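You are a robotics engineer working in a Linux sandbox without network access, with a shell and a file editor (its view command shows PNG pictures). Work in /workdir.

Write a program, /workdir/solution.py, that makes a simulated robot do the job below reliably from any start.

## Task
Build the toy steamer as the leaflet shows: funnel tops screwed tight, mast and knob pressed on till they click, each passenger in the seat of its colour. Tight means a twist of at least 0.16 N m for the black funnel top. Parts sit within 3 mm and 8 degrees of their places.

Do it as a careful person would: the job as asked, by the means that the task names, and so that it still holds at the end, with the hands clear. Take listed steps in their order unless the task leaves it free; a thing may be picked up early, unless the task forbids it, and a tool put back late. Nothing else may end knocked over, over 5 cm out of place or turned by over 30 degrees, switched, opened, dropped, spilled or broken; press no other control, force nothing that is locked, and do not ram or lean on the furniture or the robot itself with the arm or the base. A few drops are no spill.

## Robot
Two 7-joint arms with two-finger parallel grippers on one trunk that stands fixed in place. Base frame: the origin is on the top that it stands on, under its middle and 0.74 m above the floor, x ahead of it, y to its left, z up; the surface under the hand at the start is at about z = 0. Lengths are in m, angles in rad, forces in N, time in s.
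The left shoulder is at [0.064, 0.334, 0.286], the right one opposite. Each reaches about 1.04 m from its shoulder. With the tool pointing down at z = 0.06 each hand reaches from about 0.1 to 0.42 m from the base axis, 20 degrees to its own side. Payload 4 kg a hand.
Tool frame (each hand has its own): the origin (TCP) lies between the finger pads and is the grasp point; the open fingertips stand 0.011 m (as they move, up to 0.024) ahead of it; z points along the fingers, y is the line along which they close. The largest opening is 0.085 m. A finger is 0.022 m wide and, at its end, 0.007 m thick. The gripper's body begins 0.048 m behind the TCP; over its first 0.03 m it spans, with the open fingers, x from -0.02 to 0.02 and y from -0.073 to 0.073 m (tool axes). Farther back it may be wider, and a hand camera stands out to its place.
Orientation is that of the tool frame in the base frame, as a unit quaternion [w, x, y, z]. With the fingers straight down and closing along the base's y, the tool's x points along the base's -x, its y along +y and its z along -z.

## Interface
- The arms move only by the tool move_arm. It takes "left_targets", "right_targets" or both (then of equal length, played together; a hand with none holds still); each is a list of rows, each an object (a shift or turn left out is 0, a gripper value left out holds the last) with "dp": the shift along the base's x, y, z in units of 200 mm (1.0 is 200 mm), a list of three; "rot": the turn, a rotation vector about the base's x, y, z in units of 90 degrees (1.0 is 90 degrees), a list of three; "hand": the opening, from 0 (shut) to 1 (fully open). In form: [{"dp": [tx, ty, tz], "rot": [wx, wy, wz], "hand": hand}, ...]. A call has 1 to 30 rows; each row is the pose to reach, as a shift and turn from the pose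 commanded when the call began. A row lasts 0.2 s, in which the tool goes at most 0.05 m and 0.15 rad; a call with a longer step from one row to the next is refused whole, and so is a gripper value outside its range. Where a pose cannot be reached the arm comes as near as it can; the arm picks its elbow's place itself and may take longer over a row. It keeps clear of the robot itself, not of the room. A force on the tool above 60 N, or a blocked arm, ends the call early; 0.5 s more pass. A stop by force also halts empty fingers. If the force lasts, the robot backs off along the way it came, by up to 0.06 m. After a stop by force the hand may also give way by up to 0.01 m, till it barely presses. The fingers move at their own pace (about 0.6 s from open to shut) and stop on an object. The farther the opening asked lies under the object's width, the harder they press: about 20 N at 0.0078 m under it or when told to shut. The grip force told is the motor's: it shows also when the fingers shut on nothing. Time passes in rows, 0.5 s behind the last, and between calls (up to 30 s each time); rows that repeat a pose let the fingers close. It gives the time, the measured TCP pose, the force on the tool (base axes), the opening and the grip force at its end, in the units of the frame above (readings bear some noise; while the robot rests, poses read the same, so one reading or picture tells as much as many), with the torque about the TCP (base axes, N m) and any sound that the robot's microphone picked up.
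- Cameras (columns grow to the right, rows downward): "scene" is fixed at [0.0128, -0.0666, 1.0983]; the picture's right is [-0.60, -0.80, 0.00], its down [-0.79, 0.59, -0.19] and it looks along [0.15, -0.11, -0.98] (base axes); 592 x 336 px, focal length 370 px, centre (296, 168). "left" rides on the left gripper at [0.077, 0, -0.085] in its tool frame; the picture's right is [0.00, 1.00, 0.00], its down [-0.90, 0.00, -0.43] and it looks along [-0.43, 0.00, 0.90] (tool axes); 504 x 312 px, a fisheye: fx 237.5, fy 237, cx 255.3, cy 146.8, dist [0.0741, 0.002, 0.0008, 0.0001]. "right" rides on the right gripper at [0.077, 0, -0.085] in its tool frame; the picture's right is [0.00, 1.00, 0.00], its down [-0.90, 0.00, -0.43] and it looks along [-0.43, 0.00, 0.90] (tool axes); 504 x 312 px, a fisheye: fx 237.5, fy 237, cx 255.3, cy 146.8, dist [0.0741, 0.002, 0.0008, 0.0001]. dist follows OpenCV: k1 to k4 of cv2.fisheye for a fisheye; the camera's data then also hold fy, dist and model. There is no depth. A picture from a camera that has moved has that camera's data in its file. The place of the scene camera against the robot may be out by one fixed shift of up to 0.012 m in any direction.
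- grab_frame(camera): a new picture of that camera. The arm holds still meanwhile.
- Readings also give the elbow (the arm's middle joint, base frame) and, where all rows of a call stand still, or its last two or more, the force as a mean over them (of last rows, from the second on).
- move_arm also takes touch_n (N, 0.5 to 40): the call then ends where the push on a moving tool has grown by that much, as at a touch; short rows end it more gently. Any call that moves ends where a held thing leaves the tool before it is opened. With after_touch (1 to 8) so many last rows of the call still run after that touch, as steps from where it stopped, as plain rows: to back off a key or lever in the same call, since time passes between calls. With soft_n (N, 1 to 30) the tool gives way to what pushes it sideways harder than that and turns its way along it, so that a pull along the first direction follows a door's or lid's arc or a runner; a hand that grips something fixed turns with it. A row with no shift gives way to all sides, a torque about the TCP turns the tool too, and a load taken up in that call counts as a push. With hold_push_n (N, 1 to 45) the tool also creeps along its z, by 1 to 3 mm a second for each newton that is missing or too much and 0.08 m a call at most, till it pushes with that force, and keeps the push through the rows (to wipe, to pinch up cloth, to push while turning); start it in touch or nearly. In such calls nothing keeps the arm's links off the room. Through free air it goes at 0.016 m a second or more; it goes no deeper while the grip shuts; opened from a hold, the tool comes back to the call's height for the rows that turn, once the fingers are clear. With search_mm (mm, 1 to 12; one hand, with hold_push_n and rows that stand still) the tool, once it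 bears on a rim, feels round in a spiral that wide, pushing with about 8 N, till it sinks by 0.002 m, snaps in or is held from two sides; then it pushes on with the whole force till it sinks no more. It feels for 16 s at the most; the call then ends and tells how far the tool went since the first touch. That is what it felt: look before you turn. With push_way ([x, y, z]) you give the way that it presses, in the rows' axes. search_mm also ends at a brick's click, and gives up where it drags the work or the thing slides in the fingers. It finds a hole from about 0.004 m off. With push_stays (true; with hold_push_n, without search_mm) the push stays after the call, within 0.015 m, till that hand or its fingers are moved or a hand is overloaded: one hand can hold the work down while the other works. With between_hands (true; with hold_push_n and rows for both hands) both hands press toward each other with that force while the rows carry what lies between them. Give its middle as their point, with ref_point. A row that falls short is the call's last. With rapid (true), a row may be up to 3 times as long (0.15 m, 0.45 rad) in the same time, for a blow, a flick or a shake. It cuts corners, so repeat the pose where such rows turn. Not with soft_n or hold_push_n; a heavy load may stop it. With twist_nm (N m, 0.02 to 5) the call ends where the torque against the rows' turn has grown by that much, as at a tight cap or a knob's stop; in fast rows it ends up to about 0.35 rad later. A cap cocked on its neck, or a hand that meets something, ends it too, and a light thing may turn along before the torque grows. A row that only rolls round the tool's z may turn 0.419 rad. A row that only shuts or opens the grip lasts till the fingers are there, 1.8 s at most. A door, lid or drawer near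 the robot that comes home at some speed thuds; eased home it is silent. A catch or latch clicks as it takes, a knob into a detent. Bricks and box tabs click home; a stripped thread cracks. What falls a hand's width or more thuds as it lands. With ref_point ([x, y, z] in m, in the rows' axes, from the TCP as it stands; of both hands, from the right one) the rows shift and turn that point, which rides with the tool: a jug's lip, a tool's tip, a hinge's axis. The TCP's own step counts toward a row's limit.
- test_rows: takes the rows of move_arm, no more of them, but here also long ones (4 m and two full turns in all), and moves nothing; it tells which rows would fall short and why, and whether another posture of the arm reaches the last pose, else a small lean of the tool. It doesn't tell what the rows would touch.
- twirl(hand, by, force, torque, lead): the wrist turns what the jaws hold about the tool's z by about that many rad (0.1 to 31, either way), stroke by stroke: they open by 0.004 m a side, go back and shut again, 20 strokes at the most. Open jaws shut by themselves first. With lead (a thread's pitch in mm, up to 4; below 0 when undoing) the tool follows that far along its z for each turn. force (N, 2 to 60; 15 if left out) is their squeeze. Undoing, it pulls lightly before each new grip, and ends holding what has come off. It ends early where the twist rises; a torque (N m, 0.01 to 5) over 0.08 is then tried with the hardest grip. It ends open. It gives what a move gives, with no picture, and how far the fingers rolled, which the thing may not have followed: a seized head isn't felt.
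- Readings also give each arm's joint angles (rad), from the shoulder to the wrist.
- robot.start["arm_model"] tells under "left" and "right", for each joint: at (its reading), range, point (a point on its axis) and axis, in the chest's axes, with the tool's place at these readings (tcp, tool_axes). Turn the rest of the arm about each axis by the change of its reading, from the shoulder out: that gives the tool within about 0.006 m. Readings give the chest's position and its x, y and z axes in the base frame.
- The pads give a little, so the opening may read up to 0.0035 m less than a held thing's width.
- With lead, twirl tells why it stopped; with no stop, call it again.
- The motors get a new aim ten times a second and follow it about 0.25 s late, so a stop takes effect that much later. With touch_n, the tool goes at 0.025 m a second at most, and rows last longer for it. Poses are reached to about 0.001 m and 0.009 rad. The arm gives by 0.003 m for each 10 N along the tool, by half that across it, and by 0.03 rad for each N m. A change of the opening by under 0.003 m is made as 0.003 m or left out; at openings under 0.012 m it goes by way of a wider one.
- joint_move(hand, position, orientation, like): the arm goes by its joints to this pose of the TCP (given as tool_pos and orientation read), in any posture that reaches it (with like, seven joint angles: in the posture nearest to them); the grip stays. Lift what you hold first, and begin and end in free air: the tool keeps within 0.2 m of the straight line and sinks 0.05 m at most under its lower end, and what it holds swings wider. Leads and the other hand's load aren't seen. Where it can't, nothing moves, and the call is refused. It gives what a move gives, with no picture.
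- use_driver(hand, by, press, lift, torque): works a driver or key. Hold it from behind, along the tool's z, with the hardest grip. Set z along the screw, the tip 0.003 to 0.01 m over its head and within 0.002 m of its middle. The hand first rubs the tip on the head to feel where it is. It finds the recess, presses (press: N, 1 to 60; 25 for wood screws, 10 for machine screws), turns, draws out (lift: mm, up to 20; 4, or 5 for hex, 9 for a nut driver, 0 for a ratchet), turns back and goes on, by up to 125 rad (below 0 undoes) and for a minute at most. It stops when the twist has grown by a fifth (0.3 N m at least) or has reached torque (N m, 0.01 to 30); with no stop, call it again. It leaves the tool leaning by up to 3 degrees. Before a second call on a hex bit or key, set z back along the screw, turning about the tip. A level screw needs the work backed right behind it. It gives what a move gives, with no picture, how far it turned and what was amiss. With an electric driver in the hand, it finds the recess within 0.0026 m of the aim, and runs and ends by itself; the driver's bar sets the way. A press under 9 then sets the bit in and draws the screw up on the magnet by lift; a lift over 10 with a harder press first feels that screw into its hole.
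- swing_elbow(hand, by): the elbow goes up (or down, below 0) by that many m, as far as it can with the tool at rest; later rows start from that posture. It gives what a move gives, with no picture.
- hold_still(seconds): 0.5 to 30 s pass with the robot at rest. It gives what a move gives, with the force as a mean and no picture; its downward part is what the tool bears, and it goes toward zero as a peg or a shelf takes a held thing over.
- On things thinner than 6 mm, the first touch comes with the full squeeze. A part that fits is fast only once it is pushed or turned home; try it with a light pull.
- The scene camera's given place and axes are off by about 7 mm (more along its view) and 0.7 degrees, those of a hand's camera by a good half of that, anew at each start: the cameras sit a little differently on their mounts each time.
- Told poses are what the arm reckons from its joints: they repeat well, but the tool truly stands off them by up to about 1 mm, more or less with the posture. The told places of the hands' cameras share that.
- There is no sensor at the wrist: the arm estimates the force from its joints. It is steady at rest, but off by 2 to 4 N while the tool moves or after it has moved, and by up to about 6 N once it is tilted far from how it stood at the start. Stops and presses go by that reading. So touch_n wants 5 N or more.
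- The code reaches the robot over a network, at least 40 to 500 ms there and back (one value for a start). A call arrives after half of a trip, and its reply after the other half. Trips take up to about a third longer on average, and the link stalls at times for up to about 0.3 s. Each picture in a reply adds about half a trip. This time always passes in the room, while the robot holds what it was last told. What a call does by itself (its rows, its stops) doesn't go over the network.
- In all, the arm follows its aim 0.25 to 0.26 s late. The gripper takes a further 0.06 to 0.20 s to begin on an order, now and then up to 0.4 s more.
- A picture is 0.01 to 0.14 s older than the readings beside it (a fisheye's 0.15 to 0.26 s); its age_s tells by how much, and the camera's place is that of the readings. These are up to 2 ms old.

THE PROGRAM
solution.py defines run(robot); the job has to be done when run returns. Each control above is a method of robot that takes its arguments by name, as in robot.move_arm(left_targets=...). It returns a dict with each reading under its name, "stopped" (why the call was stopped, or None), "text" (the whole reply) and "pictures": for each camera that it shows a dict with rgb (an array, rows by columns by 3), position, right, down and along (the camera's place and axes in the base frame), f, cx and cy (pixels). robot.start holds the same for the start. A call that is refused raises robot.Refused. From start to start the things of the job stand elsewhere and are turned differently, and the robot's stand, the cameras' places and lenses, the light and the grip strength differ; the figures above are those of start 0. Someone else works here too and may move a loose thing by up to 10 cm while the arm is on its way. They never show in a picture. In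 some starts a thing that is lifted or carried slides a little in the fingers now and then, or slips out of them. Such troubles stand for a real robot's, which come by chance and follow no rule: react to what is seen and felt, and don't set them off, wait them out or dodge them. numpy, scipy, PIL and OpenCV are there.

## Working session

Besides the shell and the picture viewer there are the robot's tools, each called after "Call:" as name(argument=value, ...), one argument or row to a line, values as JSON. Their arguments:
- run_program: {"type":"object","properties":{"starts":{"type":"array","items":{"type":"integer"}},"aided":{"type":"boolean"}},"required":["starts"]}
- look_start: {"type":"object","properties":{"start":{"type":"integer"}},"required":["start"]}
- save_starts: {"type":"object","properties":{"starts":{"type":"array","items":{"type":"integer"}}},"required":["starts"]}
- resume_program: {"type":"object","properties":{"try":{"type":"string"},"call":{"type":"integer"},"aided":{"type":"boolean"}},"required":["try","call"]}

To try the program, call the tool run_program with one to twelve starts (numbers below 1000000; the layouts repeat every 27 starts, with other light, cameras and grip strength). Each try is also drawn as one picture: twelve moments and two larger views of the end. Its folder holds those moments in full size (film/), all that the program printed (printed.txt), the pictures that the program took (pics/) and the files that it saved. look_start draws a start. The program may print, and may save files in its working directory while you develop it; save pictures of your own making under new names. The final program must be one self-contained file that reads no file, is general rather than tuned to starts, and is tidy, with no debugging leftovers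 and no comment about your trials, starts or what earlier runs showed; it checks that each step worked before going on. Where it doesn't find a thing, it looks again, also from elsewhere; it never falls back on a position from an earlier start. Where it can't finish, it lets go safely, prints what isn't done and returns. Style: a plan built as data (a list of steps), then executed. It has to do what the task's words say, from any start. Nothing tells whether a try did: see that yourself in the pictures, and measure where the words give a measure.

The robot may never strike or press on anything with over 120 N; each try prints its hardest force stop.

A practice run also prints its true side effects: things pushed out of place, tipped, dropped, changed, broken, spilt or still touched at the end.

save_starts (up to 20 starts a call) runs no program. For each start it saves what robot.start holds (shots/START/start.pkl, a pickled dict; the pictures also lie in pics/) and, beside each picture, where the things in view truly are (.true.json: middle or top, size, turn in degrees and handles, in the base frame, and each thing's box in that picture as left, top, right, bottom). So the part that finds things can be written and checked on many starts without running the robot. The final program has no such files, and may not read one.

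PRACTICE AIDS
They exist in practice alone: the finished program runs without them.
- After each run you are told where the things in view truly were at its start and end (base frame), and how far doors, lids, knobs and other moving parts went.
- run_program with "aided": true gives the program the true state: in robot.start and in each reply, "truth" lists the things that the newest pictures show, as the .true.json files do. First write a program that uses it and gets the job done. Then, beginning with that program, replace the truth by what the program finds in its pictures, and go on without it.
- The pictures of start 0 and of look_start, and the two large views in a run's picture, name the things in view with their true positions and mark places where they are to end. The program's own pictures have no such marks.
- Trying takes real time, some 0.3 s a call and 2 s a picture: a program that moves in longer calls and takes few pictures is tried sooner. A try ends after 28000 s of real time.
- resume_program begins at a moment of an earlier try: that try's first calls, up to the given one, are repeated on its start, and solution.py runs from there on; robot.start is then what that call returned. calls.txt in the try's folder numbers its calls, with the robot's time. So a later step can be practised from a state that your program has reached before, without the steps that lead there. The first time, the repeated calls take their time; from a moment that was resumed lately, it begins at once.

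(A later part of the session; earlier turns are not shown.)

Call:
run_program(
  starts=[60,63,66,69,72,75,78,82,85,89,92,98],
)

```text
start 60: the program ran to its end; ended at 1467 s after 701 calls; force stops 0; side effects: none; picture: runs/022_start60/film.png
truly, at the start (base frame, m): toy steamer hull middle [0.3, -0.15, 0.069], turned -90.0 degrees; orange lifeboat middle [0.292, 0.207, 0.013], turned -90.0 degrees; orange lifeboat middle [0.292, 0.124, 0.013], turned -90.0 degrees; white saloon block middle [0.455, 0.195, 0.02], turned -90.0 degrees; blue upper deck middle [0.37, 0.195, 0.017], turned -90.0 degrees; tall wheelhouse middle [0.452, -0.423, 0.032], turned -90.0 degrees; low yellow cabin middle [0.292, 0.277, 0.019], turned -90.0 degrees; red funnel middle [0.099, 0.238, 0.017], turned -56.0 degrees; white funnel band middle [0.378, -0.423, 0.011], turned -90.0 degrees; red funnel middle [0.225, 0.195, 0.022], turned -90.0 degrees; white funnel band middle [0.304, -0.423, 0.011], turned -90.0 degrees; green lookout basket middle [0.378, -0.567, 0.013], turned -90.0 degrees; green peg passenger middle [0.304, -0.567, 0.03], turned -90.0 degrees; yellow peg passenger middle [0.23, -0.423, 0.03], turned -90.0 degrees; purple peg passenger middle [0.23, -0.495, 0.03], turned -90.0 degrees; blue peg passenger middle [0.23, -0.567, 0.03], turned -90.0 degrees
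truly, at the end (base frame, m): toy steamer hull middle [0.298, -0.15, 0.069], turned -90.0 degrees; orange lifeboat middle [0.254, -0.133, 0.048], turned -90.0 degrees; orange lifeboat middle [0.341, -0.132, 0.048], turned -90.0 degrees; white saloon block middle [0.297, -0.133, 0.055], turned -90.0 degrees; blue upper deck middle [0.297, -0.133, 0.074], turned -90.0 degrees; tall wheelhouse middle [0.298, -0.219, 0.067], turned -90.0 degrees; low yellow cabin middle [0.297, -0.047, 0.054], turned -90.0 degrees; red funnel middle [0.298, -0.102, 0.095], turned 5.0 degrees; white funnel band middle [0.297, -0.102, 0.118], turned 21.0 degrees; red funnel middle [0.297, -0.162, 0.095], turned -105.0 degrees; green lookout basket middle [0.298, -0.275, 0.12], turned -30.0 degrees; green peg passenger middle [0.255, -0.213, 0.065], turned -90.0 degrees; yellow peg passenger middle [0.34, -0.213, 0.065], turned -105.0 degrees; purple peg passenger middle [0.255, -0.05, 0.065], turned 75.0 degrees; blue peg passenger middle [0.34, -0.05, 0.065], turned 15.0 degrees; striped lifebuoy middle [0.298, 0.001, 0.046], turned -38.0 degrees
The steamer is built.

start 63: the program ran to its end; ended at 1542 s after 728 calls; force stops 0; side effects: none; picture: runs/022_start63/film.png
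truly, at the start (base frame, m): toy steamer hull middle [0.31, -0.166, 0.069], turned -87.0 degrees; orange lifeboat middle [0.292, 0.207, 0.013], turned -90.0 degrees; orange lifeboat middle [0.292, 0.124, 0.013], turned -90.0 degrees; white saloon block middle [0.455, 0.195, 0.02], turned -90.0 degrees; blue upper deck middle [0.37, 0.195, 0.017], turned -90.0 degrees; tall wheelhouse middle [0.452, -0.423, 0.032], turned -90.0 degrees; low yellow cabin middle [0.292, 0.277, 0.019], turned -90.0 degrees; red funnel middle [0.225, 0.267, 0.022], turned -90.0 degrees; white funnel band middle [0.378, -0.423, 0.011], turned -90.0 degrees; white funnel band middle [0.304, -0.423, 0.011], turned -90.0 degrees; green lookout basket middle [0.378, -0.567, 0.013], turned -90.0 degrees; green peg passenger middle [0.304, -0.567, 0.03], turned -90.0 degrees; yellow peg passenger middle [0.23, -0.423, 0.03], turned -90.0 degrees; purple peg passenger middle [0.23, -0.495, 0.03], turned -90.0 degrees; blue peg passenger middle [0.23, -0.567, 0.03], turned -90.0 degrees; striped lifebuoy middle [0.225, 0.123, 0.011], turned -90.0 degrees
truly, at the end (base frame, m): toy steamer hull middle [0.309, -0.165, 0.069], turned -87.0 degrees; orange lifeboat middle [0.264, -0.149, 0.048], turned -88.0 degrees; orange lifeboat middle [0.352, -0.145, 0.048], turned -88.0 degrees; white saloon block middle [0.309, -0.147, 0.055], turned -87.0 degrees; blue upper deck middle [0.308, -0.148, 0.074], turned -87.0 degrees; tall wheelhouse middle [0.312, -0.234, 0.067], turned -87.0 degrees; low yellow cabin middle [0.304, -0.062, 0.054], turned -87.0 degrees; red funnel middle [0.31, -0.177, 0.095], turned 176.0 degrees; white funnel band middle [0.307, -0.118, 0.118], turned 132.0 degrees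; red funnel middle [0.306, -0.117, 0.095], turned -154.0 degrees; white funnel band middle [0.31, -0.177, 0.118], turned 11.0 degrees; green lookout basket middle [0.315, -0.291, 0.12], turned -28.0 degrees; green peg passenger middle [0.27, -0.23, 0.065], turned -177.0 degrees; yellow peg passenger middle [0.354, -0.226, 0.065], turned -102.0 degrees; purple peg passenger middle [0.262, -0.066, 0.065], turned 67.0 degrees; blue peg passenger middle [0.347, -0.062, 0.065], turned 6.0 degrees
Trouble: the funnel band slipped out of the fingers.
Trouble: the funnel band could not be taken as it lay and has been pushed.
The steamer is built.

start 66: the program ran to its end; ended at 1220 s after 647 calls; force stops 0; side effects: none; picture: runs/022_start66/film.png
truly, at the start (base frame, m): toy steamer hull middle [0.3, -0.15, 0.069], turned -90.0 degrees; orange lifeboat middle [0.292, 0.207, 0.013], turned -90.0 degrees; orange lifeboat middle [0.292, 0.124, 0.013], turned -90.0 degrees; white saloon block middle [0.455, 0.195, 0.02], turned -90.0 degrees; blue upper deck middle [0.37, 0.195, 0.017], turned -90.0 degrees; tall wheelhouse middle [0.452, -0.423, 0.032], turned -90.0 degrees; low yellow cabin middle [0.292, 0.277, 0.019], turned -90.0 degrees; red funnel middle [0.21, 0.26, 0.022], turned -116.0 degrees; white funnel band middle [0.378, -0.423, 0.011], turned -90.0 degrees; red funnel middle [0.225, 0.195, 0.022], turned -90.0 degrees; white funnel band middle [0.304, -0.423, 0.011], turned -90.0 degrees; green lookout basket middle [0.378, -0.567, 0.013], turned -90.0 degrees; green peg passenger middle [0.304, -0.567, 0.03], turned -90.0 degrees; yellow peg passenger middle [0.23, -0.423, 0.03], turned -90.0 degrees; purple peg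 passenger middle [0.23, -0.495, 0.03], turned -90.0 degrees; blue peg passenger middle [0.23, -0.567, 0.03], turned -90.0 degrees
truly, at the end (base frame, m): toy steamer hull middle [0.298, -0.15, 0.069], turned -90.0 degrees; orange lifeboat middle [0.255, -0.131, 0.048], turned -90.0 degrees; orange lifeboat middle [0.343, -0.132, 0.048], turned -90.0 degrees; white saloon block middle [0.298, -0.132, 0.055], turned -90.0 degrees; blue upper deck middle [0.298, -0.132, 0.074], turned -90.0 degrees; tall wheelhouse middle [0.298, -0.218, 0.067], turned -91.0 degrees; low yellow cabin middle [0.299, -0.046, 0.054], turned -91.0 degrees; red funnel middle [0.298, -0.101, 0.095], turned -146.0 degrees; white funnel band middle [0.299, -0.102, 0.118], turned 22.0 degrees; red funnel middle [0.298, -0.162, 0.095], turned -106.0 degrees; green lookout basket middle [0.298, -0.275, 0.12], turned -16.0 degrees; green peg passenger middle [0.256, -0.213, 0.065], turned -90.0 degrees; yellow peg passenger middle [0.341, -0.213, 0.065], turned -90.0 degrees; purple peg passenger middle [0.256, -0.049, 0.065], turned 75.0 degrees; blue peg passenger middle [0.341, -0.048, 0.065], turned 15.0 degrees; striped lifebuoy middle [0.3, 0.002, 0.046], turned -39.0 degrees
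The steamer is built.

start 69: the program ran to its end; ended at 1318 s after 650 calls; force stops 0; side effects: none; picture: runs/022_start69/film.png
truly, at the start (base frame, m): toy steamer hull middle [0.31, -0.163, 0.069], turned -90.0 degrees; orange lifeboat middle [0.292, 0.207, 0.013], turned -90.0 degrees; orange lifeboat middle [0.292, 0.124, 0.013], turned -90.0 degrees; white saloon block middle [0.455, 0.195, 0.02], turned -90.0 degrees; blue upper deck middle [0.37, 0.195, 0.017], turned -90.0 degrees; tall wheelhouse middle [0.452, -0.423, 0.032], turned -90.0 degrees; low yellow cabin middle [0.292, 0.277, 0.019], turned -90.0 degrees; red funnel middle [0.2, 0.289, 0.022], turned -113.0 degrees; white funnel band middle [0.378, -0.423, 0.011], turned -90.0 degrees; red funnel middle [0.225, 0.195, 0.022], turned -90.0 degrees; white funnel band middle [0.304, -0.423, 0.011], turned -90.0 degrees; green lookout basket middle [0.378, -0.567, 0.013], turned -90.0 degrees; green peg passenger middle [0.304, -0.567, 0.03], turned -90.0 degrees; yellow peg passenger middle [0.23, -0.423, 0.03], turned -90.0 degrees; purple peg passenger middle [0.23, -0.495, 0.03], turned -90.0 degrees; blue peg passenger middle [0.23, -0.567, 0.03], turned -90.0 degrees
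truly, at the end (base frame, m): toy steamer hull middle [0.309, -0.162, 0.069], turned -90.0 degrees; orange lifeboat middle [0.265, -0.144, 0.048], turned -90.0 degrees; orange lifeboat middle [0.353, -0.145, 0.048], turned -91.0 degrees; white saloon block middle [0.31, -0.145, 0.055], turned -90.0 degrees; blue upper deck middle [0.31, -0.145, 0.074], turned -90.0 degrees; tall wheelhouse middle [0.309, -0.231, 0.067], turned -91.0 degrees; low yellow cabin middle [0.31, -0.059, 0.054], turned -91.0 degrees; red funnel middle [0.31, -0.114, 0.095], turned 158.0 degrees; white funnel band middle [0.31, -0.115, 0.118], turned 21.0 degrees; red funnel middle [0.309, -0.174, 0.095], turned -105.0 degrees; white funnel band middle [0.309, -0.175, 0.118], turned 7.0 degrees; green lookout basket middle [0.309, -0.287, 0.12], turned -21.0 degrees; green peg passenger middle [0.267, -0.225, 0.065], turned 180.0 degrees; yellow peg passenger middle [0.351, -0.225, 0.065], turned -105.0 degrees; purple peg passenger middle [0.269, -0.061, 0.065], turned 74.0 degrees; blue peg passenger middle [0.353, -0.062, 0.065], turned 14.0 degrees
The steamer is built.

start 72: the program ran to its end; ended at 1323 s after 694 calls; force stops 0; side effects: none; picture: runs/022_start72/film.png
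truly, at the start (base frame, m): toy steamer hull middle [0.3, -0.2, 0.069], turned -90.0 degrees; orange lifeboat middle [0.292, 0.157, 0.013], turned -90.0 degrees; orange lifeboat middle [0.292, 0.074, 0.013], turned -90.0 degrees; white saloon block middle [0.455, 0.145, 0.02], turned -90.0 degrees; blue upper deck middle [0.37, 0.145, 0.017], turned -90.0 degrees; tall wheelhouse middle [0.452, -0.473, 0.032], turned -90.0 degrees; low yellow cabin middle [0.292, 0.227, 0.019], turned -90.0 degrees; red funnel middle [0.225, 0.217, 0.022], turned -90.0 degrees; white funnel band middle [0.378, -0.473, 0.011], turned -90.0 degrees; red funnel middle [0.083, 0.151, 0.017], turned -74.0 degrees; white funnel band middle [0.304, -0.473, 0.011], turned -90.0 degrees; green lookout basket middle [0.378, -0.617, 0.013], turned -90.0 degrees; green peg passenger middle [0.304, -0.617, 0.03], turned -90.0 degrees; yellow peg passenger middle [0.23, -0.473, 0.03], turned -90.0 degrees; purple peg passenger middle [0.23, -0.545, 0.03], turned -90.0 degrees; blue peg passenger middle [0.23, -0.617, 0.03], turned -90.0 degrees
truly, at the end (base frame, m): toy steamer hull middle [0.299, -0.2, 0.069], turned -90.0 degrees; orange lifeboat middle [0.256, -0.182, 0.048], turned -90.0 degrees; orange lifeboat middle [0.343, -0.182, 0.048], turned -90.0 degrees; white saloon block middle [0.3, -0.182, 0.055], turned -90.0 degrees; blue upper deck middle [0.3, -0.182, 0.074], turned -90.0 degrees; tall wheelhouse middle [0.299, -0.268, 0.067], turned -90.0 degrees; low yellow cabin middle [0.3, -0.096, 0.054], turned -90.0 degrees; red funnel middle [0.3, -0.152, 0.095], turned -129.0 degrees; white funnel band middle [0.299, -0.152, 0.118], turned 8.0 degrees; red funnel middle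 [0.3, -0.212, 0.095], turned -134.0 degrees; green lookout basket middle [0.3, -0.325, 0.12], turned -31.0 degrees; green peg passenger middle [0.257, -0.263, 0.065], turned -90.0 degrees; yellow peg passenger middle [0.342, -0.263, 0.065], turned -105.0 degrees; purple peg passenger middle [0.257, -0.099, 0.065], turned 165.0 degrees; blue peg passenger middle [0.342, -0.098, 0.065], turned 15.0 degrees; striped lifebuoy middle [0.3, -0.048, 0.046], turned -38.0 degrees
Trouble: the lifeboat or a thing beside it has been moved.
The steamer is built.

start 75: the program ran to its end; ended at 1395 s after 720 calls; force stops 0; side effects: none; picture: runs/022_start75/film.png
truly, at the start (base frame, m): toy steamer hull middle [0.313, -0.177, 0.069], turned -92.0 degrees; orange lifeboat middle [0.292, 0.207, 0.013], turned -90.0 degrees; orange lifeboat middle [0.292, 0.124, 0.013], turned -90.0 degrees; white saloon block middle [0.455, 0.195, 0.02], turned -90.0 degrees; blue upper deck middle [0.37, 0.195, 0.017], turned -90.0 degrees; tall wheelhouse middle [0.452, -0.423, 0.032], turned -90.0 degrees; low yellow cabin middle [0.292, 0.277, 0.019], turned -90.0 degrees; red funnel middle [0.032, 0.196, 0.017], turned -121.0 degrees; white funnel band middle [0.378, -0.423, 0.011], turned -90.0 degrees; red funnel middle [0.225, 0.195, 0.022], turned -90.0 degrees; white funnel band middle [0.304, -0.423, 0.011], turned -90.0 degrees; green lookout basket middle [0.378, -0.567, 0.013], turned -90.0 degrees; green peg passenger middle [0.304, -0.567, 0.03], turned -90.0 degrees; yellow peg passenger middle [0.23, -0.423, 0.03], turned -90.0 degrees; purple peg passenger middle [0.23, -0.495, 0.03], turned -90.0 degrees; blue peg passenger middle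 [0.23, -0.567, 0.03], turned -90.0 degrees
truly, at the end (base frame, m): toy steamer hull middle [0.311, -0.179, 0.069], turned -90.0 degrees; orange lifeboat middle [0.267, -0.16, 0.048], turned -90.0 degrees; orange lifeboat middle [0.354, -0.161, 0.048], turned -90.0 degrees; white saloon block middle [0.311, -0.161, 0.055], turned -89.0 degrees; blue upper deck middle [0.31, -0.161, 0.074], turned -90.0 degrees; tall wheelhouse middle [0.31, -0.246, 0.067], turned -90.0 degrees; low yellow cabin middle [0.311, -0.075, 0.054], turned -90.0 degrees; red funnel middle [0.311, -0.13, 0.095], turned -67.0 degrees; white funnel band middle [0.31, -0.131, 0.118], turned 16.0 degrees; red funnel middle [0.311, -0.191, 0.095], turned -105.0 degrees; white funnel band middle [0.31, -0.191, 0.118], turned 9.0 degrees; green lookout basket middle [0.311, -0.304, 0.12], turned -19.0 degrees; green peg passenger middle [0.269, -0.241, 0.065], turned -156.0 degrees; yellow peg passenger middle [0.353, -0.242, 0.065], turned -105.0 degrees; purple peg passenger middle [0.268, -0.078, 0.065], turned 75.0 degrees; blue peg passenger middle [0.353, -0.078, 0.065], turned 15.0 degrees
Trouble: the green passenger slipped out of the fingers.
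The steamer is built.

start 78: the program ran to its end; ended at 1386 s after 699 calls; force stops 0; side effects: none; picture: runs/022_start78/film.png
truly, at the start (base frame, m): toy steamer hull middle [0.306, -0.212, 0.069], turned -91.0 degrees; orange lifeboat middle [0.292, 0.157, 0.013], turned -90.0 degrees; orange lifeboat middle [0.292, 0.074, 0.013], turned -90.0 degrees; white saloon block middle [0.455, 0.145, 0.02], turned -90.0 degrees; blue upper deck middle [0.37, 0.145, 0.017], turned -90.0 degrees; tall wheelhouse middle [0.452, -0.473, 0.032], turned -90.0 degrees; low yellow cabin middle [0.292, 0.227, 0.019], turned -90.0 degrees; red funnel middle [0.225, 0.217, 0.022], turned -90.0 degrees; white funnel band middle [0.378, -0.473, 0.011], turned -90.0 degrees; red funnel middle [0.225, 0.145, 0.022], turned -90.0 degrees; white funnel band middle [0.304, -0.473, 0.011], turned -90.0 degrees; green lookout basket middle [0.378, -0.617, 0.013], turned -90.0 degrees; green peg passenger middle [0.304, -0.617, 0.03], turned -90.0 degrees; yellow peg passenger middle [0.23, -0.473, 0.03], turned -90.0 degrees; purple peg passenger middle [0.23, -0.545, 0.03], turned -90.0 degrees; blue peg passenger middle [0.23, -0.617, 0.03], turned -90.0 degrees
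truly, at the end (base frame, m): toy steamer hull middle [0.305, -0.212, 0.069], turned -91.0 degrees; orange lifeboat middle [0.262, -0.193, 0.048], turned -92.0 degrees; orange lifeboat middle [0.349, -0.196, 0.048], turned -91.0 degrees; white saloon block middle [0.306, -0.195, 0.055], turned -91.0 degrees; blue upper deck middle [0.306, -0.195, 0.074], turned -91.0 degrees; tall wheelhouse middle [0.303, -0.28, 0.067], turned -91.0 degrees; low yellow cabin middle [0.307, -0.108, 0.054], turned -91.0 degrees; red funnel middle [0.306, -0.165, 0.095], turned -130.0 degrees; white funnel band middle [0.306, -0.165, 0.118], turned 6.0 degrees; red funnel middle [0.305, -0.224, 0.095], turned -106.0 degrees; white funnel band middle [0.305, -0.224, 0.118], turned 5.0 degrees; green lookout basket middle [0.303, -0.338, 0.12], turned -32.0 degrees; green peg passenger middle [0.262, -0.274, 0.065], turned -33.0 degrees; yellow peg passenger middle [0.347, -0.276, 0.065], turned -96.0 degrees; purple peg passenger middle [0.265, -0.11, 0.065], turned 154.0 degrees; blue peg passenger middle [0.35, -0.112, 0.065], turned 1.0 degrees
Trouble: the green passenger slipped out of the fingers.
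The steamer is built.

start 82: the program ran to its end; ended at 1481 s after 669 calls; force stops 0; side effects: none; picture: runs/022_start82/film.png
truly, at the start (base frame, m): toy steamer hull middle [0.313, -0.164, 0.069], turned -93.0 degrees; orange lifeboat middle [0.292, 0.207, 0.013], turned -90.0 degrees; orange lifeboat middle [0.292, 0.124, 0.013], turned -90.0 degrees; white saloon block middle [0.455, 0.195, 0.02], turned -90.0 degrees; blue upper deck middle [0.37, 0.195, 0.017], turned -90.0 degrees; tall wheelhouse middle [0.452, -0.423, 0.032], turned -90.0 degrees; low yellow cabin middle [0.292, 0.277, 0.019], turned -90.0 degrees; red funnel middle [0.128, 0.247, 0.017], turned -127.0 degrees; white funnel band middle [0.378, -0.423, 0.011], turned -90.0 degrees; red funnel middle [0.225, 0.195, 0.022], turned -90.0 degrees; white funnel band middle [0.304, -0.423, 0.011], turned -90.0 degrees; green lookout basket middle [0.378, -0.567, 0.013], turned -90.0 degrees; green peg passenger middle [0.304, -0.567, 0.03], turned -90.0 degrees; yellow peg passenger middle [0.23, -0.423, 0.03], turned -90.0 degrees; purple peg passenger middle [0.23, -0.495, 0.03], turned -90.0 degrees; blue peg passenger middle [0.23, -0.567, 0.03], turned -90.0 degrees
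truly, at the end (base frame, m): toy steamer hull middle [0.312, -0.165, 0.069], turned -92.0 degrees; orange lifeboat middle [0.269, -0.145, 0.048], turned -92.0 degrees; orange lifeboat middle [0.357, -0.149, 0.048], turned -92.0 degrees; white saloon block middle [0.313, -0.147, 0.055], turned -92.0 degrees; blue upper deck middle [0.313, -0.147, 0.074], turned -92.0 degrees; tall wheelhouse middle [0.309, -0.233, 0.067], turned -92.0 degrees; low yellow cabin middle [0.316, -0.062, 0.054], turned -92.0 degrees; red funnel middle [0.314, -0.117, 0.095], turned -84.0 degrees; white funnel band middle [0.314, -0.117, 0.118], turned 18.0 degrees; red funnel middle [0.311, -0.177, 0.095], turned -108.0 degrees; green lookout basket middle [0.308, -0.289, 0.12], turned -18.0 degrees; green peg passenger middle [0.268, -0.227, 0.065], turned -92.0 degrees; yellow peg passenger middle [0.352, -0.229, 0.065], turned -107.0 degrees; purple peg passenger middle [0.274, -0.063, 0.065], turned 73.0 degrees; blue peg passenger middle [0.358, -0.066, 0.065], turned 13.0 degrees; striped lifebuoy middle [0.319, -0.014, 0.046], turned -41.0 degrees
The steamer is built.

start 85: the program ran to its end; ended at 1248 s after 657 calls; force stops 0; side effects: none; picture: runs/022_start85/film.png
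truly, at the start (base frame, m): toy steamer hull middle [0.314, -0.165, 0.069], turned -93.0 degrees; orange lifeboat middle [0.292, 0.207, 0.013], turned -90.0 degrees; orange lifeboat middle [0.292, 0.124, 0.013], turned -90.0 degrees; white saloon block middle [0.455, 0.195, 0.02], turned -90.0 degrees; blue upper deck middle [0.37, 0.195, 0.017], turned -90.0 degrees; tall wheelhouse middle [0.452, -0.423, 0.032], turned -90.0 degrees; low yellow cabin middle [0.292, 0.277, 0.019], turned -90.0 degrees; red funnel middle [0.124, 0.227, 0.017], turned -44.0 degrees; white funnel band middle [0.378, -0.423, 0.011], turned -90.0 degrees; red funnel middle [0.225, 0.195, 0.022], turned -90.0 degrees; white funnel band middle [0.304, -0.423, 0.011], turned -90.0 degrees; green lookout basket middle [0.378, -0.567, 0.013], turned -90.0 degrees; green peg passenger middle [0.304, -0.567, 0.03], turned -90.0 degrees; yellow peg passenger middle [0.23, -0.423, 0.03], turned -90.0 degrees; purple peg passenger middle [0.23, -0.495, 0.03], turned -90.0 degrees; blue peg passenger middle [0.23, -0.567, 0.03], turned -90.0 degrees
truly, at the end (base frame, m): toy steamer hull middle [0.313, -0.165, 0.069], turned -93.0 degrees; orange lifeboat middle [0.27, -0.144, 0.048], turned -93.0 degrees; orange lifeboat middle [0.357, -0.15, 0.048], turned -93.0 degrees; white saloon block middle [0.313, -0.148, 0.055], turned -93.0 degrees; blue upper deck middle [0.313, -0.148, 0.074], turned -93.0 degrees; tall wheelhouse middle [0.309, -0.234, 0.067], turned -93.0 degrees; low yellow cabin middle [0.317, -0.062, 0.054], turned -93.0 degrees; red funnel middle [0.315, -0.118, 0.095], turned 19.0 degrees; white funnel band middle [0.315, -0.118, 0.118], turned 19.0 degrees; red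 funnel middle [0.312, -0.177, 0.095], turned -108.0 degrees; green lookout basket middle [0.307, -0.29, 0.12], turned -18.0 degrees; green peg passenger middle [0.268, -0.227, 0.065], turned -92.0 degrees; yellow peg passenger middle [0.351, -0.23, 0.065], turned -108.0 degrees; purple peg passenger middle [0.275, -0.063, 0.065], turned 72.0 degrees; blue peg passenger middle [0.36, -0.067, 0.065], turned 12.0 degrees; striped lifebuoy middle [0.321, -0.014, 0.046], turned -41.0 degrees
The steamer is built.

start 89: the program ran to its end; ended at 2488 s after 999 calls; force stops 0; side effects: none; picture: runs/022_start89/film.png
truly, at the start (base frame, m): toy steamer hull middle [0.306, -0.165, 0.069], turned -88.0 degrees; orange lifeboat middle [0.292, 0.207, 0.013], turned -90.0 degrees; orange lifeboat middle [0.292, 0.124, 0.013], turned -90.0 degrees; white saloon block middle [0.455, 0.195, 0.02], turned -90.0 degrees; blue upper deck middle [0.37, 0.195, 0.017], turned -90.0 degrees; tall wheelhouse middle [0.452, -0.423, 0.032], turned -90.0 degrees; low yellow cabin middle [0.292, 0.277, 0.019], turned -90.0 degrees; red funnel middle [0.199, 0.265, 0.022], turned -7.0 degrees; white funnel band middle [0.378, -0.423, 0.011], turned -90.0 degrees; red funnel middle [0.072, 0.225, 0.017], turned -118.0 degrees; white funnel band middle [0.304, -0.423, 0.011], turned -90.0 degrees; green lookout basket middle [0.378, -0.567, 0.013], turned -90.0 degrees; green peg passenger middle [0.304, -0.567, 0.03], turned -90.0 degrees; yellow peg passenger middle [0.23, -0.423, 0.03], turned -90.0 degrees; purple peg passenger middle [0.23, -0.495, 0.03], turned -90.0 degrees; blue peg passenger middle [0.23, -0.567, 0.03], turned -90.0 degrees
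truly, at the end (base frame, m): toy steamer hull middle [0.307, -0.165, 0.069], turned -89.0 degrees; orange lifeboat middle [0.263, -0.148, 0.048], turned -89.0 degrees; orange lifeboat middle [0.351, -0.146, 0.048], turned -89.0 degrees; white saloon block middle [0.307, -0.147, 0.055], turned -89.0 degrees; blue upper deck middle [0.307, -0.148, 0.074], turned -89.0 degrees; tall wheelhouse middle [0.309, -0.234, 0.067], turned -89.0 degrees; low yellow cabin middle [0.305, -0.062, 0.054], turned -89.0 degrees; red funnel middle [0.308, -0.177, 0.095], turned -97.0 degrees; white funnel band middle [0.307, -0.118, 0.118], turned 23.0 degrees; red funnel middle [0.306, -0.117, 0.095], turned -41.0 degrees; white funnel band middle [0.308, -0.178, 0.118], turned 8.0 degrees; green lookout basket middle [0.378, -0.567, 0.013], turned -90.0 degrees; green peg passenger middle [0.304, -0.567, 0.03], turned -90.0 degrees; yellow peg passenger middle [0.23, -0.423, 0.03], turned -90.0 degrees; purple peg passenger middle [0.23, -0.495, 0.03], turned -90.0 degrees; blue peg passenger middle [0.23, -0.567, 0.03], turned -90.0 degrees
Trouble: the funnel top was not where it had been.
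Trouble: the funnel top did not go on.
Trouble: the funnel top did not go on.
Trouble: the funnel top did not go on.
Trouble: the funnel top did not go on.
Trouble: the funnel top did not go on.
Trouble: the funnel top did not go on.
Trouble: the funnel top did not go on.
Trouble: the funnel top did not go on.
Trouble: the funnel top did not go on.
Not mounted: funnel top, lifebuoy, mast, basket, knob, blue passenger, purple passenger, yellow passenger, green passenger

start 92: the program ran to its end; ended at 1288 s after 657 calls; force stops 0; side effects: none; picture: runs/022_start92/film.png
truly, at the start (base frame, m): toy steamer hull middle [0.307, -0.155, 0.069], turned -88.0 degrees; orange lifeboat middle [0.292, 0.207, 0.013], turned -90.0 degrees; orange lifeboat middle [0.292, 0.124, 0.013], turned -90.0 degrees; white saloon block middle [0.455, 0.195, 0.02], turned -90.0 degrees; blue upper deck middle [0.37, 0.195, 0.017], turned -90.0 degrees; tall wheelhouse middle [0.452, -0.423, 0.032], turned -90.0 degrees; low yellow cabin middle [0.292, 0.277, 0.019], turned -90.0 degrees; red funnel middle [0.204, 0.283, 0.022], turned -13.0 degrees; white funnel band middle [0.378, -0.423, 0.011], turned -90.0 degrees; red funnel middle [0.135, 0.202, 0.017], turned -19.0 degrees; white funnel band middle [0.304, -0.423, 0.011], turned -90.0 degrees; green lookout basket middle [0.378, -0.567, 0.013], turned -90.0 degrees; green peg passenger middle [0.304, -0.567, 0.03], turned -90.0 degrees; yellow peg passenger middle [0.23, -0.423, 0.03], turned -90.0 degrees; purple peg passenger middle [0.23, -0.495, 0.03], turned -90.0 degrees; blue peg passenger middle [0.23, -0.567, 0.03], turned -90.0 degrees
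truly, at the end (base frame, m): toy steamer hull middle [0.306, -0.155, 0.069], turned -88.0 degrees; orange lifeboat middle [0.262, -0.138, 0.048], turned -88.0 degrees; orange lifeboat middle [0.35, -0.136, 0.048], turned -88.0 degrees; white saloon block middle [0.306, -0.137, 0.055], turned -88.0 degrees; blue upper deck middle [0.306, -0.137, 0.074], turned -88.0 degrees; tall wheelhouse middle [0.308, -0.223, 0.067], turned -88.0 degrees; low yellow cabin middle [0.304, -0.051, 0.054], turned -89.0 degrees; red funnel middle [0.305, -0.107, 0.095], turned -87.0 degrees; white funnel band middle [0.305, -0.107, 0.118], turned 23.0 degrees; red funnel middle [0.306, -0.166, 0.095], turned 27.0 degrees; white funnel band middle [0.307, -0.167, 0.118], turned 8.0 degrees; green lookout basket middle [0.31, -0.279, 0.12], turned -17.0 degrees; green peg passenger middle [0.266, -0.219, 0.065], turned -89.0 degrees; yellow peg passenger middle [0.351, -0.216, 0.065], turned -104.0 degrees; purple peg passenger middle [0.261, -0.055, 0.065], turned 76.0 degrees; blue peg passenger middle [0.345, -0.052, 0.065], turned 16.0 degrees
The steamer is built.

start 98: the program ran to its end; ended at 1247 s after 662 calls; force stops 0; side effects: none; picture: runs/022_start98/film.png
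truly, at the start (base frame, m): toy steamer hull middle [0.308, -0.154, 0.069], turned -90.0 degrees; orange lifeboat middle [0.292, 0.207, 0.013], turned -90.0 degrees; orange lifeboat middle [0.292, 0.124, 0.013], turned -90.0 degrees; white saloon block middle [0.455, 0.195, 0.02], turned -90.0 degrees; blue upper deck middle [0.37, 0.195, 0.017], turned -90.0 degrees; tall wheelhouse middle [0.452, -0.423, 0.032], turned -90.0 degrees; low yellow cabin middle [0.292, 0.277, 0.019], turned -90.0 degrees; red funnel middle [0.126, 0.269, 0.017], turned 18.0 degrees; white funnel band middle [0.378, -0.423, 0.011], turned -90.0 degrees; red funnel middle [0.225, 0.195, 0.022], turned -90.0 degrees; white funnel band middle [0.304, -0.423, 0.011], turned -90.0 degrees; green lookout basket middle [0.378, -0.567, 0.013], turned -90.0 degrees; green peg passenger middle [0.304, -0.567, 0.03], turned -90.0 degrees; yellow peg passenger middle [0.23, -0.423, 0.03], turned -90.0 degrees; purple peg passenger middle [0.23, -0.495, 0.03], turned -90.0 degrees; blue peg passenger middle [0.23, -0.567, 0.03], turned -90.0 degrees
truly, at the end (base frame, m): toy steamer hull middle [0.308, -0.154, 0.069], turned -90.0 degrees; orange lifeboat middle [0.264, -0.135, 0.048], turned -91.0 degrees; orange lifeboat middle [0.352, -0.136, 0.048], turned -90.0 degrees; white saloon block middle [0.308, -0.137, 0.055], turned -90.0 degrees; blue upper deck middle [0.308, -0.136, 0.074], turned -90.0 degrees; tall wheelhouse middle [0.308, -0.222, 0.067], turned -90.0 degrees; low yellow cabin middle [0.308, -0.051, 0.054], turned -90.0 degrees; red funnel middle [0.308, -0.106, 0.095], turned 91.0 degrees; white funnel band middle [0.308, -0.106, 0.118], turned 20.0 degrees; red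 funnel middle [0.308, -0.166, 0.095], turned -106.0 degrees; green lookout basket middle [0.308, -0.279, 0.12], turned -16.0 degrees; green peg passenger middle [0.266, -0.217, 0.065], turned 180.0 degrees; yellow peg passenger middle [0.35, -0.218, 0.065], turned -105.0 degrees; purple peg passenger middle [0.265, -0.053, 0.065], turned 75.0 degrees; blue peg passenger middle [0.35, -0.054, 0.065], turned 15.0 degrees; striped lifebuoy middle [0.309, -0.002, 0.046], turned -38.0 degrees
Trouble: the funnel or a thing beside it has been moved.
The steamer is built.
```

View /workdir/runs/022_start89/film.png

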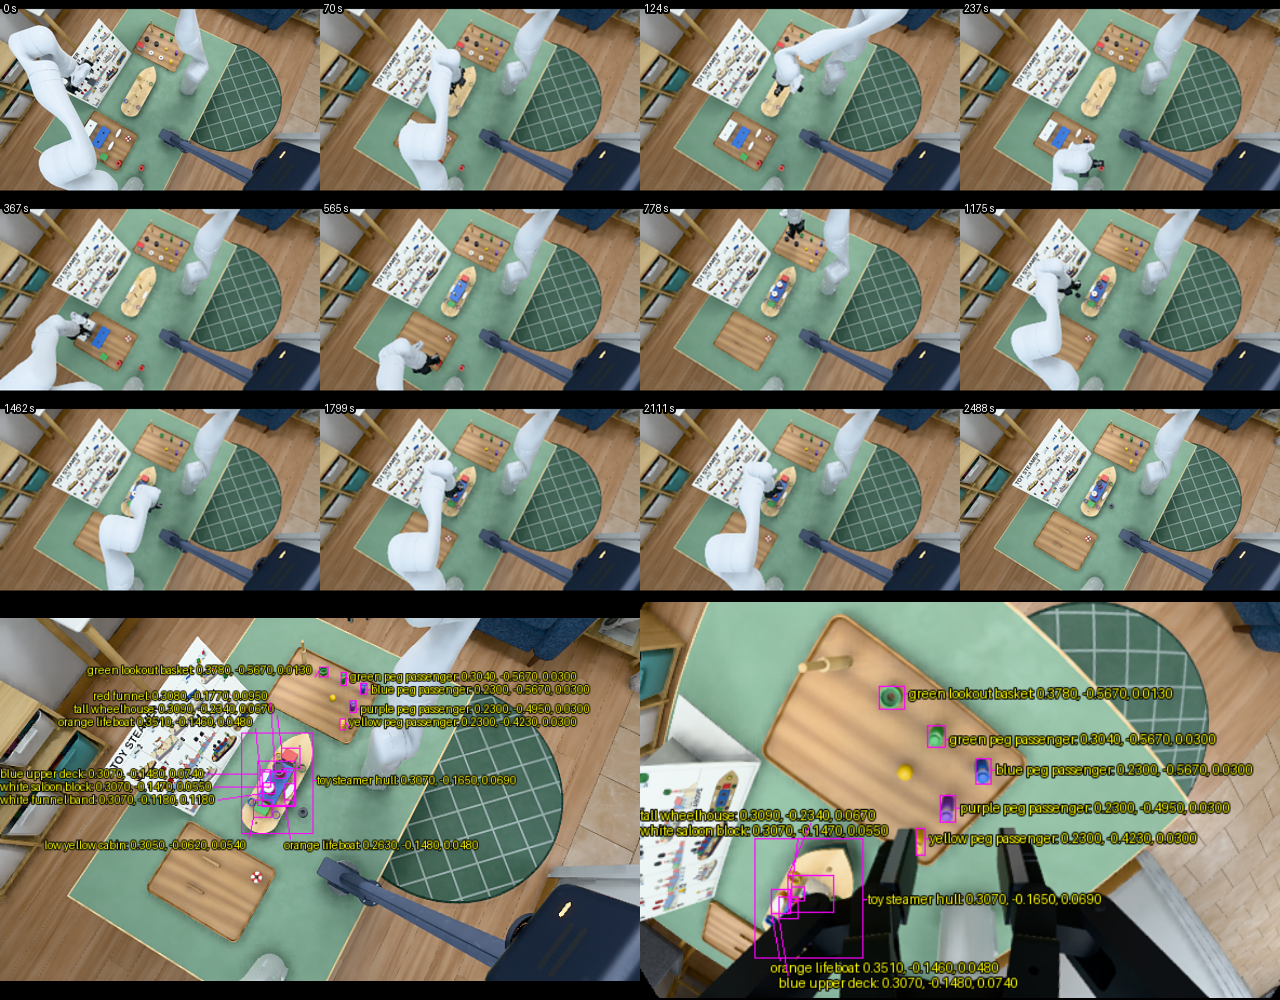

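```bash
cd /workdir && ls runs/022_start89 && cat runs/022_start89/printed.txt && ls runs/022_start89/pics | wc -l && wc -l runs/022_start89/calls.txt && sed -n 1,5p runs/022_start89/calls.txt | cut -c1-300
```

```text
calls.txt
film
film.png
pics
printed.txt
solution.py
Trouble: the funnel top was not where it had been.
Trouble: the funnel top did not go on.
Trouble: the funnel top did not go on.
Trouble: the funnel top did not go on.
Trouble: the funnel top did not go on.
Trouble: the funnel top did not go on.
Trouble: the funnel top did not go on.
Trouble: the funnel top did not go on.
Trouble: the funnel top did not go on.
Trouble: the funnel top did not go on.
Not mounted: funnel top, lifebuoy, mast, basket, knob, blue passenger, purple passenger, yellow passenger, green passenger
374
997 runs/022_start89/calls.txt
1 7.8 s joint_move
2 19.0 s joint_move
3 20.6 s hold_still
4 21.1 s grab_frame
5 25.4 s joint_move
```

```bash
cd /workdir && awk '$1>=395 && $1<=600' runs/022_start89/calls.txt | awk '{printf "%s:%s:%s  ", $1,$2,$4} END{print ""}' ; ls runs/022_start89/pics | grep png | tr '\n' ' '
```

```text
395:958.0:joint_move  396:959.5:hold_still  397:960.0:grab_frame  398:972.7:joint_move  399:974.3:move_arm  400:975.9:hold_still  401:976.4:grab_frame  402:978.0:move_arm  403:982.2:joint_move  404:983.7:move_arm  405:985.2:hold_still  406:985.7:grab_frame  407:987.4:move_arm  408:991.6:joint_move  409:993.2:move_arm  410:994.7:hold_still  411:995.2:grab_frame  412:997.0:move_arm  413:1008.7:joint_move  414:1010.4:move_arm  415:1011.8:hold_still  416:1012.3:grab_frame  417:1048.9:joint_move  418:1050.5:move_arm  419:1052.0:hold_still  420:1052.6:grab_frame  421:1054.3:move_arm  422:1056.3:move_arm  423:1057.9:hold_still  424:1058.5:grab_frame  425:1060.3:move_arm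  426:1063.1:move_arm  427:1065.2:move_arm  428:1065.7:grab_frame  429:1067.8:move_arm  430:1070.0:move_arm  431:1076.4:joint_move  432:1081.9:joint_move  433:1083.8:move_arm  434:1085.3:hold_still  435:1085.9:grab_frame  436:1087.6:move_arm  437:1090.4:move_arm  438:1092.3:move_arm  439:1094.3:move_arm  440:1109.0:joint_move  441:1115.6:joint_move  442:1117.0:move_arm  443:1118.5:hold_still  444:1119.1:grab_frame  445:1120.9:move_arm  446:1123.0:move_arm  447:1124.7:hold_still  448:1125.2:grab_frame  449:1126.8:move_arm  450:1130.0:move_arm  451:1131.4:move_arm  452:1131.9:grab_frame  453:1134.3:move_arm  454:1135.7:move_arm  455:1144.0:joint_move  456:1151.7:joint_move  457:1153.0:move_arm  458:1154.5:hold_still  459:1155.1:grab_frame  460:1156.8:move_arm  461:1160.0:move_arm  462:1161.9:move_arm  463:1164.0:move_arm  464:1166.1:move_arm  465:1175.0:joint_move  466:1176.4:move_arm  467:1177.9:move_arm  468:1179.4:hold_still  469:1179.9:grab_frame  470:1181.8:move_arm  471:1183.8:move_arm  472:1185.3:hold_still  473:1185.8:grab_frame  474:1187.7:move_arm  475:1190.1:move_arm  476:1192.2:move_arm  477:1192.7:grab_frame  478:1194.8:move_arm  479:1196.2:move_arm  480:1198.3:joint_move  481:1199.8:hold_still  482:1200.3:grab_frame  483:1202.1:move_arm  484:1205.5:move_arm  485:1207.1:hold_still  486:1207.7:grab_frame  487:1209.5:move_arm  488:1211.4:move_arm  489:1212.7:move_arm  490:1214.3:hold_still  491:1214.8:grab_frame  492:1216.5:move_arm  493:1218.3:move_arm  494:1235.9:move_arm  495:1237.4:move_arm  496:1239.5:hold_still  497:1241.0:move_arm  498:1242.6:hold_still  499:1243.1:grab_frame  500:1244.9:move_arm  501:1246.7:move_arm  502:1264.2:move_arm  503:1265.9:move_arm  504:1267.8:hold_still  505:1269.3:move_arm  506:1270.9:hold_still  507:1271.4:grab_frame  508:1273.2:move_arm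  509:1274.9:move_arm  510:1292.5:move_arm  511:1294.2:move_arm  512:1296.2:hold_still  513:1297.7:move_arm  514:1299.3:move_arm  515:1300.9:move_arm  516:1303.1:joint_move  517:1305.0:move_arm  518:1306.5:hold_still  519:1307.1:grab_frame  520:1308.8:move_arm  521:1311.9:move_arm  522:1313.8:move_arm  523:1315.8:move_arm  524:1318.7:move_arm  525:1323.8:joint_move  526:1325.4:move_arm  527:1326.9:hold_still  528:1327.4:grab_frame  529:1329.3:move_arm  530:1331.3:move_arm  531:1332.8:hold_still  532:1333.4:grab_frame  533:1335.1:move_arm  534:1337.5:move_arm  535:1339.1:move_arm  536:1339.6:grab_frame  537:1341.8:move_arm  538:1343.7:move_arm  539:1349.0:joint_move  540:1350.4:hold_still  541:1351.0:grab_frame  542:1352.9:move_arm  543:1356.2:move_arm  544:1357.7:hold_still  545:1358.2:grab_frame  546:1360.0:move_arm  547:1361.8:move_arm  548:1363.2:move_arm  549:1364.8:hold_still  550:1365.2:grab_frame  551:1367.1:move_arm  552:1369.0:move_arm  553:1386.6:move_arm  554:1388.2:move_arm  555:1390.3:hold_still  556:1391.8:move_arm  557:1393.3:hold_still  558:1393.8:grab_frame  559:1395.6:move_arm  560:1397.3:move_arm  561:1415.0:move_arm  562:1416.7:move_arm  563:1418.7:hold_still  564:1420.1:move_arm  565:1421.7:hold_still  566:1422.2:grab_frame  567:1423.9:move_arm  568:1425.7:move_arm  569:1443.3:move_arm  570:1444.9:move_arm  571:1446.9:hold_still  572:1448.3:move_arm  573:1449.9:move_arm  574:1451.5:move_arm  575:1453.8:joint_move  576:1455.6:move_arm  577:1457.1:hold_still  578:1457.6:grab_frame  579:1459.3:move_arm  580:1462.2:move_arm  581:1463.8:move_arm  582:1465.9:move_arm  583:1468.7:move_arm  584:1470.7:joint_move  585:1472.3:move_arm  586:1473.8:hold_still  587:1474.4:grab_frame  588:1476.2:move_arm  589:1478.3:move_arm  590:1479.8:hold_still  591:1480.2:grab_frame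  592:1482.3:move_arm  593:1484.7:move_arm  594:1486.8:move_arm  595:1487.3:grab_frame  596:1489.4:move_arm  597:1491.2:move_arm  598:1493.4:joint_move  599:1494.9:hold_still  600:1495.4:grab_frame  
000_left.png 000_right.png 000_scene.png 006_left.png 010_left.png 014_left.png 018_left.png 022_left.png 026_left.png 030_left.png 034_left.png 038_left.png 044_right.png 048_right.png 052_right.png 056_right.png 060_right.png 064_right.png 068_right.png 072_right.png 076_right.png 079_right.png 084_left.png 087_left.png 092_left.png 097_left.png 1006_left.png 1010_left.png 1014_left.png 1019_left.png 101_left.png 1023_left.png 1028_left.png 1036_left.png 1044_left.png 1057_left.png 108_left.png 112_left.png 119_left.png 126_left.png 130_left.png 135_left.png 141_left.png 146_left.png 152_left.png 159_left.png 163_left.png 167_left.png 172_left.png 176_left.png 183_left.png 189_left.png 194_left.png 198_left.png 203_left.png 208_left.png 214_left.png 221_left.png 225_left.png 229_left.png 234_left.png 238_left.png 244_left.png 250_right.png 254_right.png 258_right.png 263_right.png 267_right.png 273_right.png 279_left.png 283_left.png 287_left.png 292_left.png 297_left.png 303_left.png 309_left.png 314_left.png 318_left.png 323_left.png 327_left.png 334_left.png 340_right.png 344_right.png 348_right.png 353_right.png 357_right.png 363_right.png 369_right.png 373_right.png 378_right.png 382_right.png 386_right.png 392_right.png 399_right.png 403_right.png 407_right.png 411_right.png 415_right.png 427_right.png 431_right.png 435_right.png 440_right.png 443_right.png 448_right.png 453_right.png 458_right.png 463_right.png 468_right.png 472_right.png 476_right.png 484_right.png 494_left.png 498_left.png 502_left.png 510_left.png 521_left.png 525_left.png 529_left.png 534_left.png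 538_left.png 543_left.png 552_left.png 560_left.png 573_left.png 582_left.png 586_left.png 590_left.png 595_left.png 599_left.png 604_left.png 613_left.png 621_left.png 633_left.png 643_left.png 647_left.png 651_left.png 656_left.png 660_left.png 665_left.png 673_left.png 682_left.png 694_left.png 703_left.png 708_left.png 712_left.png 717_left.png 721_left.png 726_left.png 734_left.png 743_left.png 755_left.png 764_left.png 768_left.png 772_left.png 777_left.png 781_left.png 786_left.png 795_left.png 803_left.png 815_left.png 825_left.png 829_left.png 833_left.png 838_left.png 842_left.png 847_left.png 855_left.png 864_left.png 876_left.png 885_left.png 889_left.png 893_left.png 898_left.png 902_left.png 907_left.png 916_left.png 924_left.png 936_left.png 945_left.png 949_left.png 953_left.png 958_left.png 963_left.png 968_left.png 976_left.png 984_left.png 996_left.png 
```

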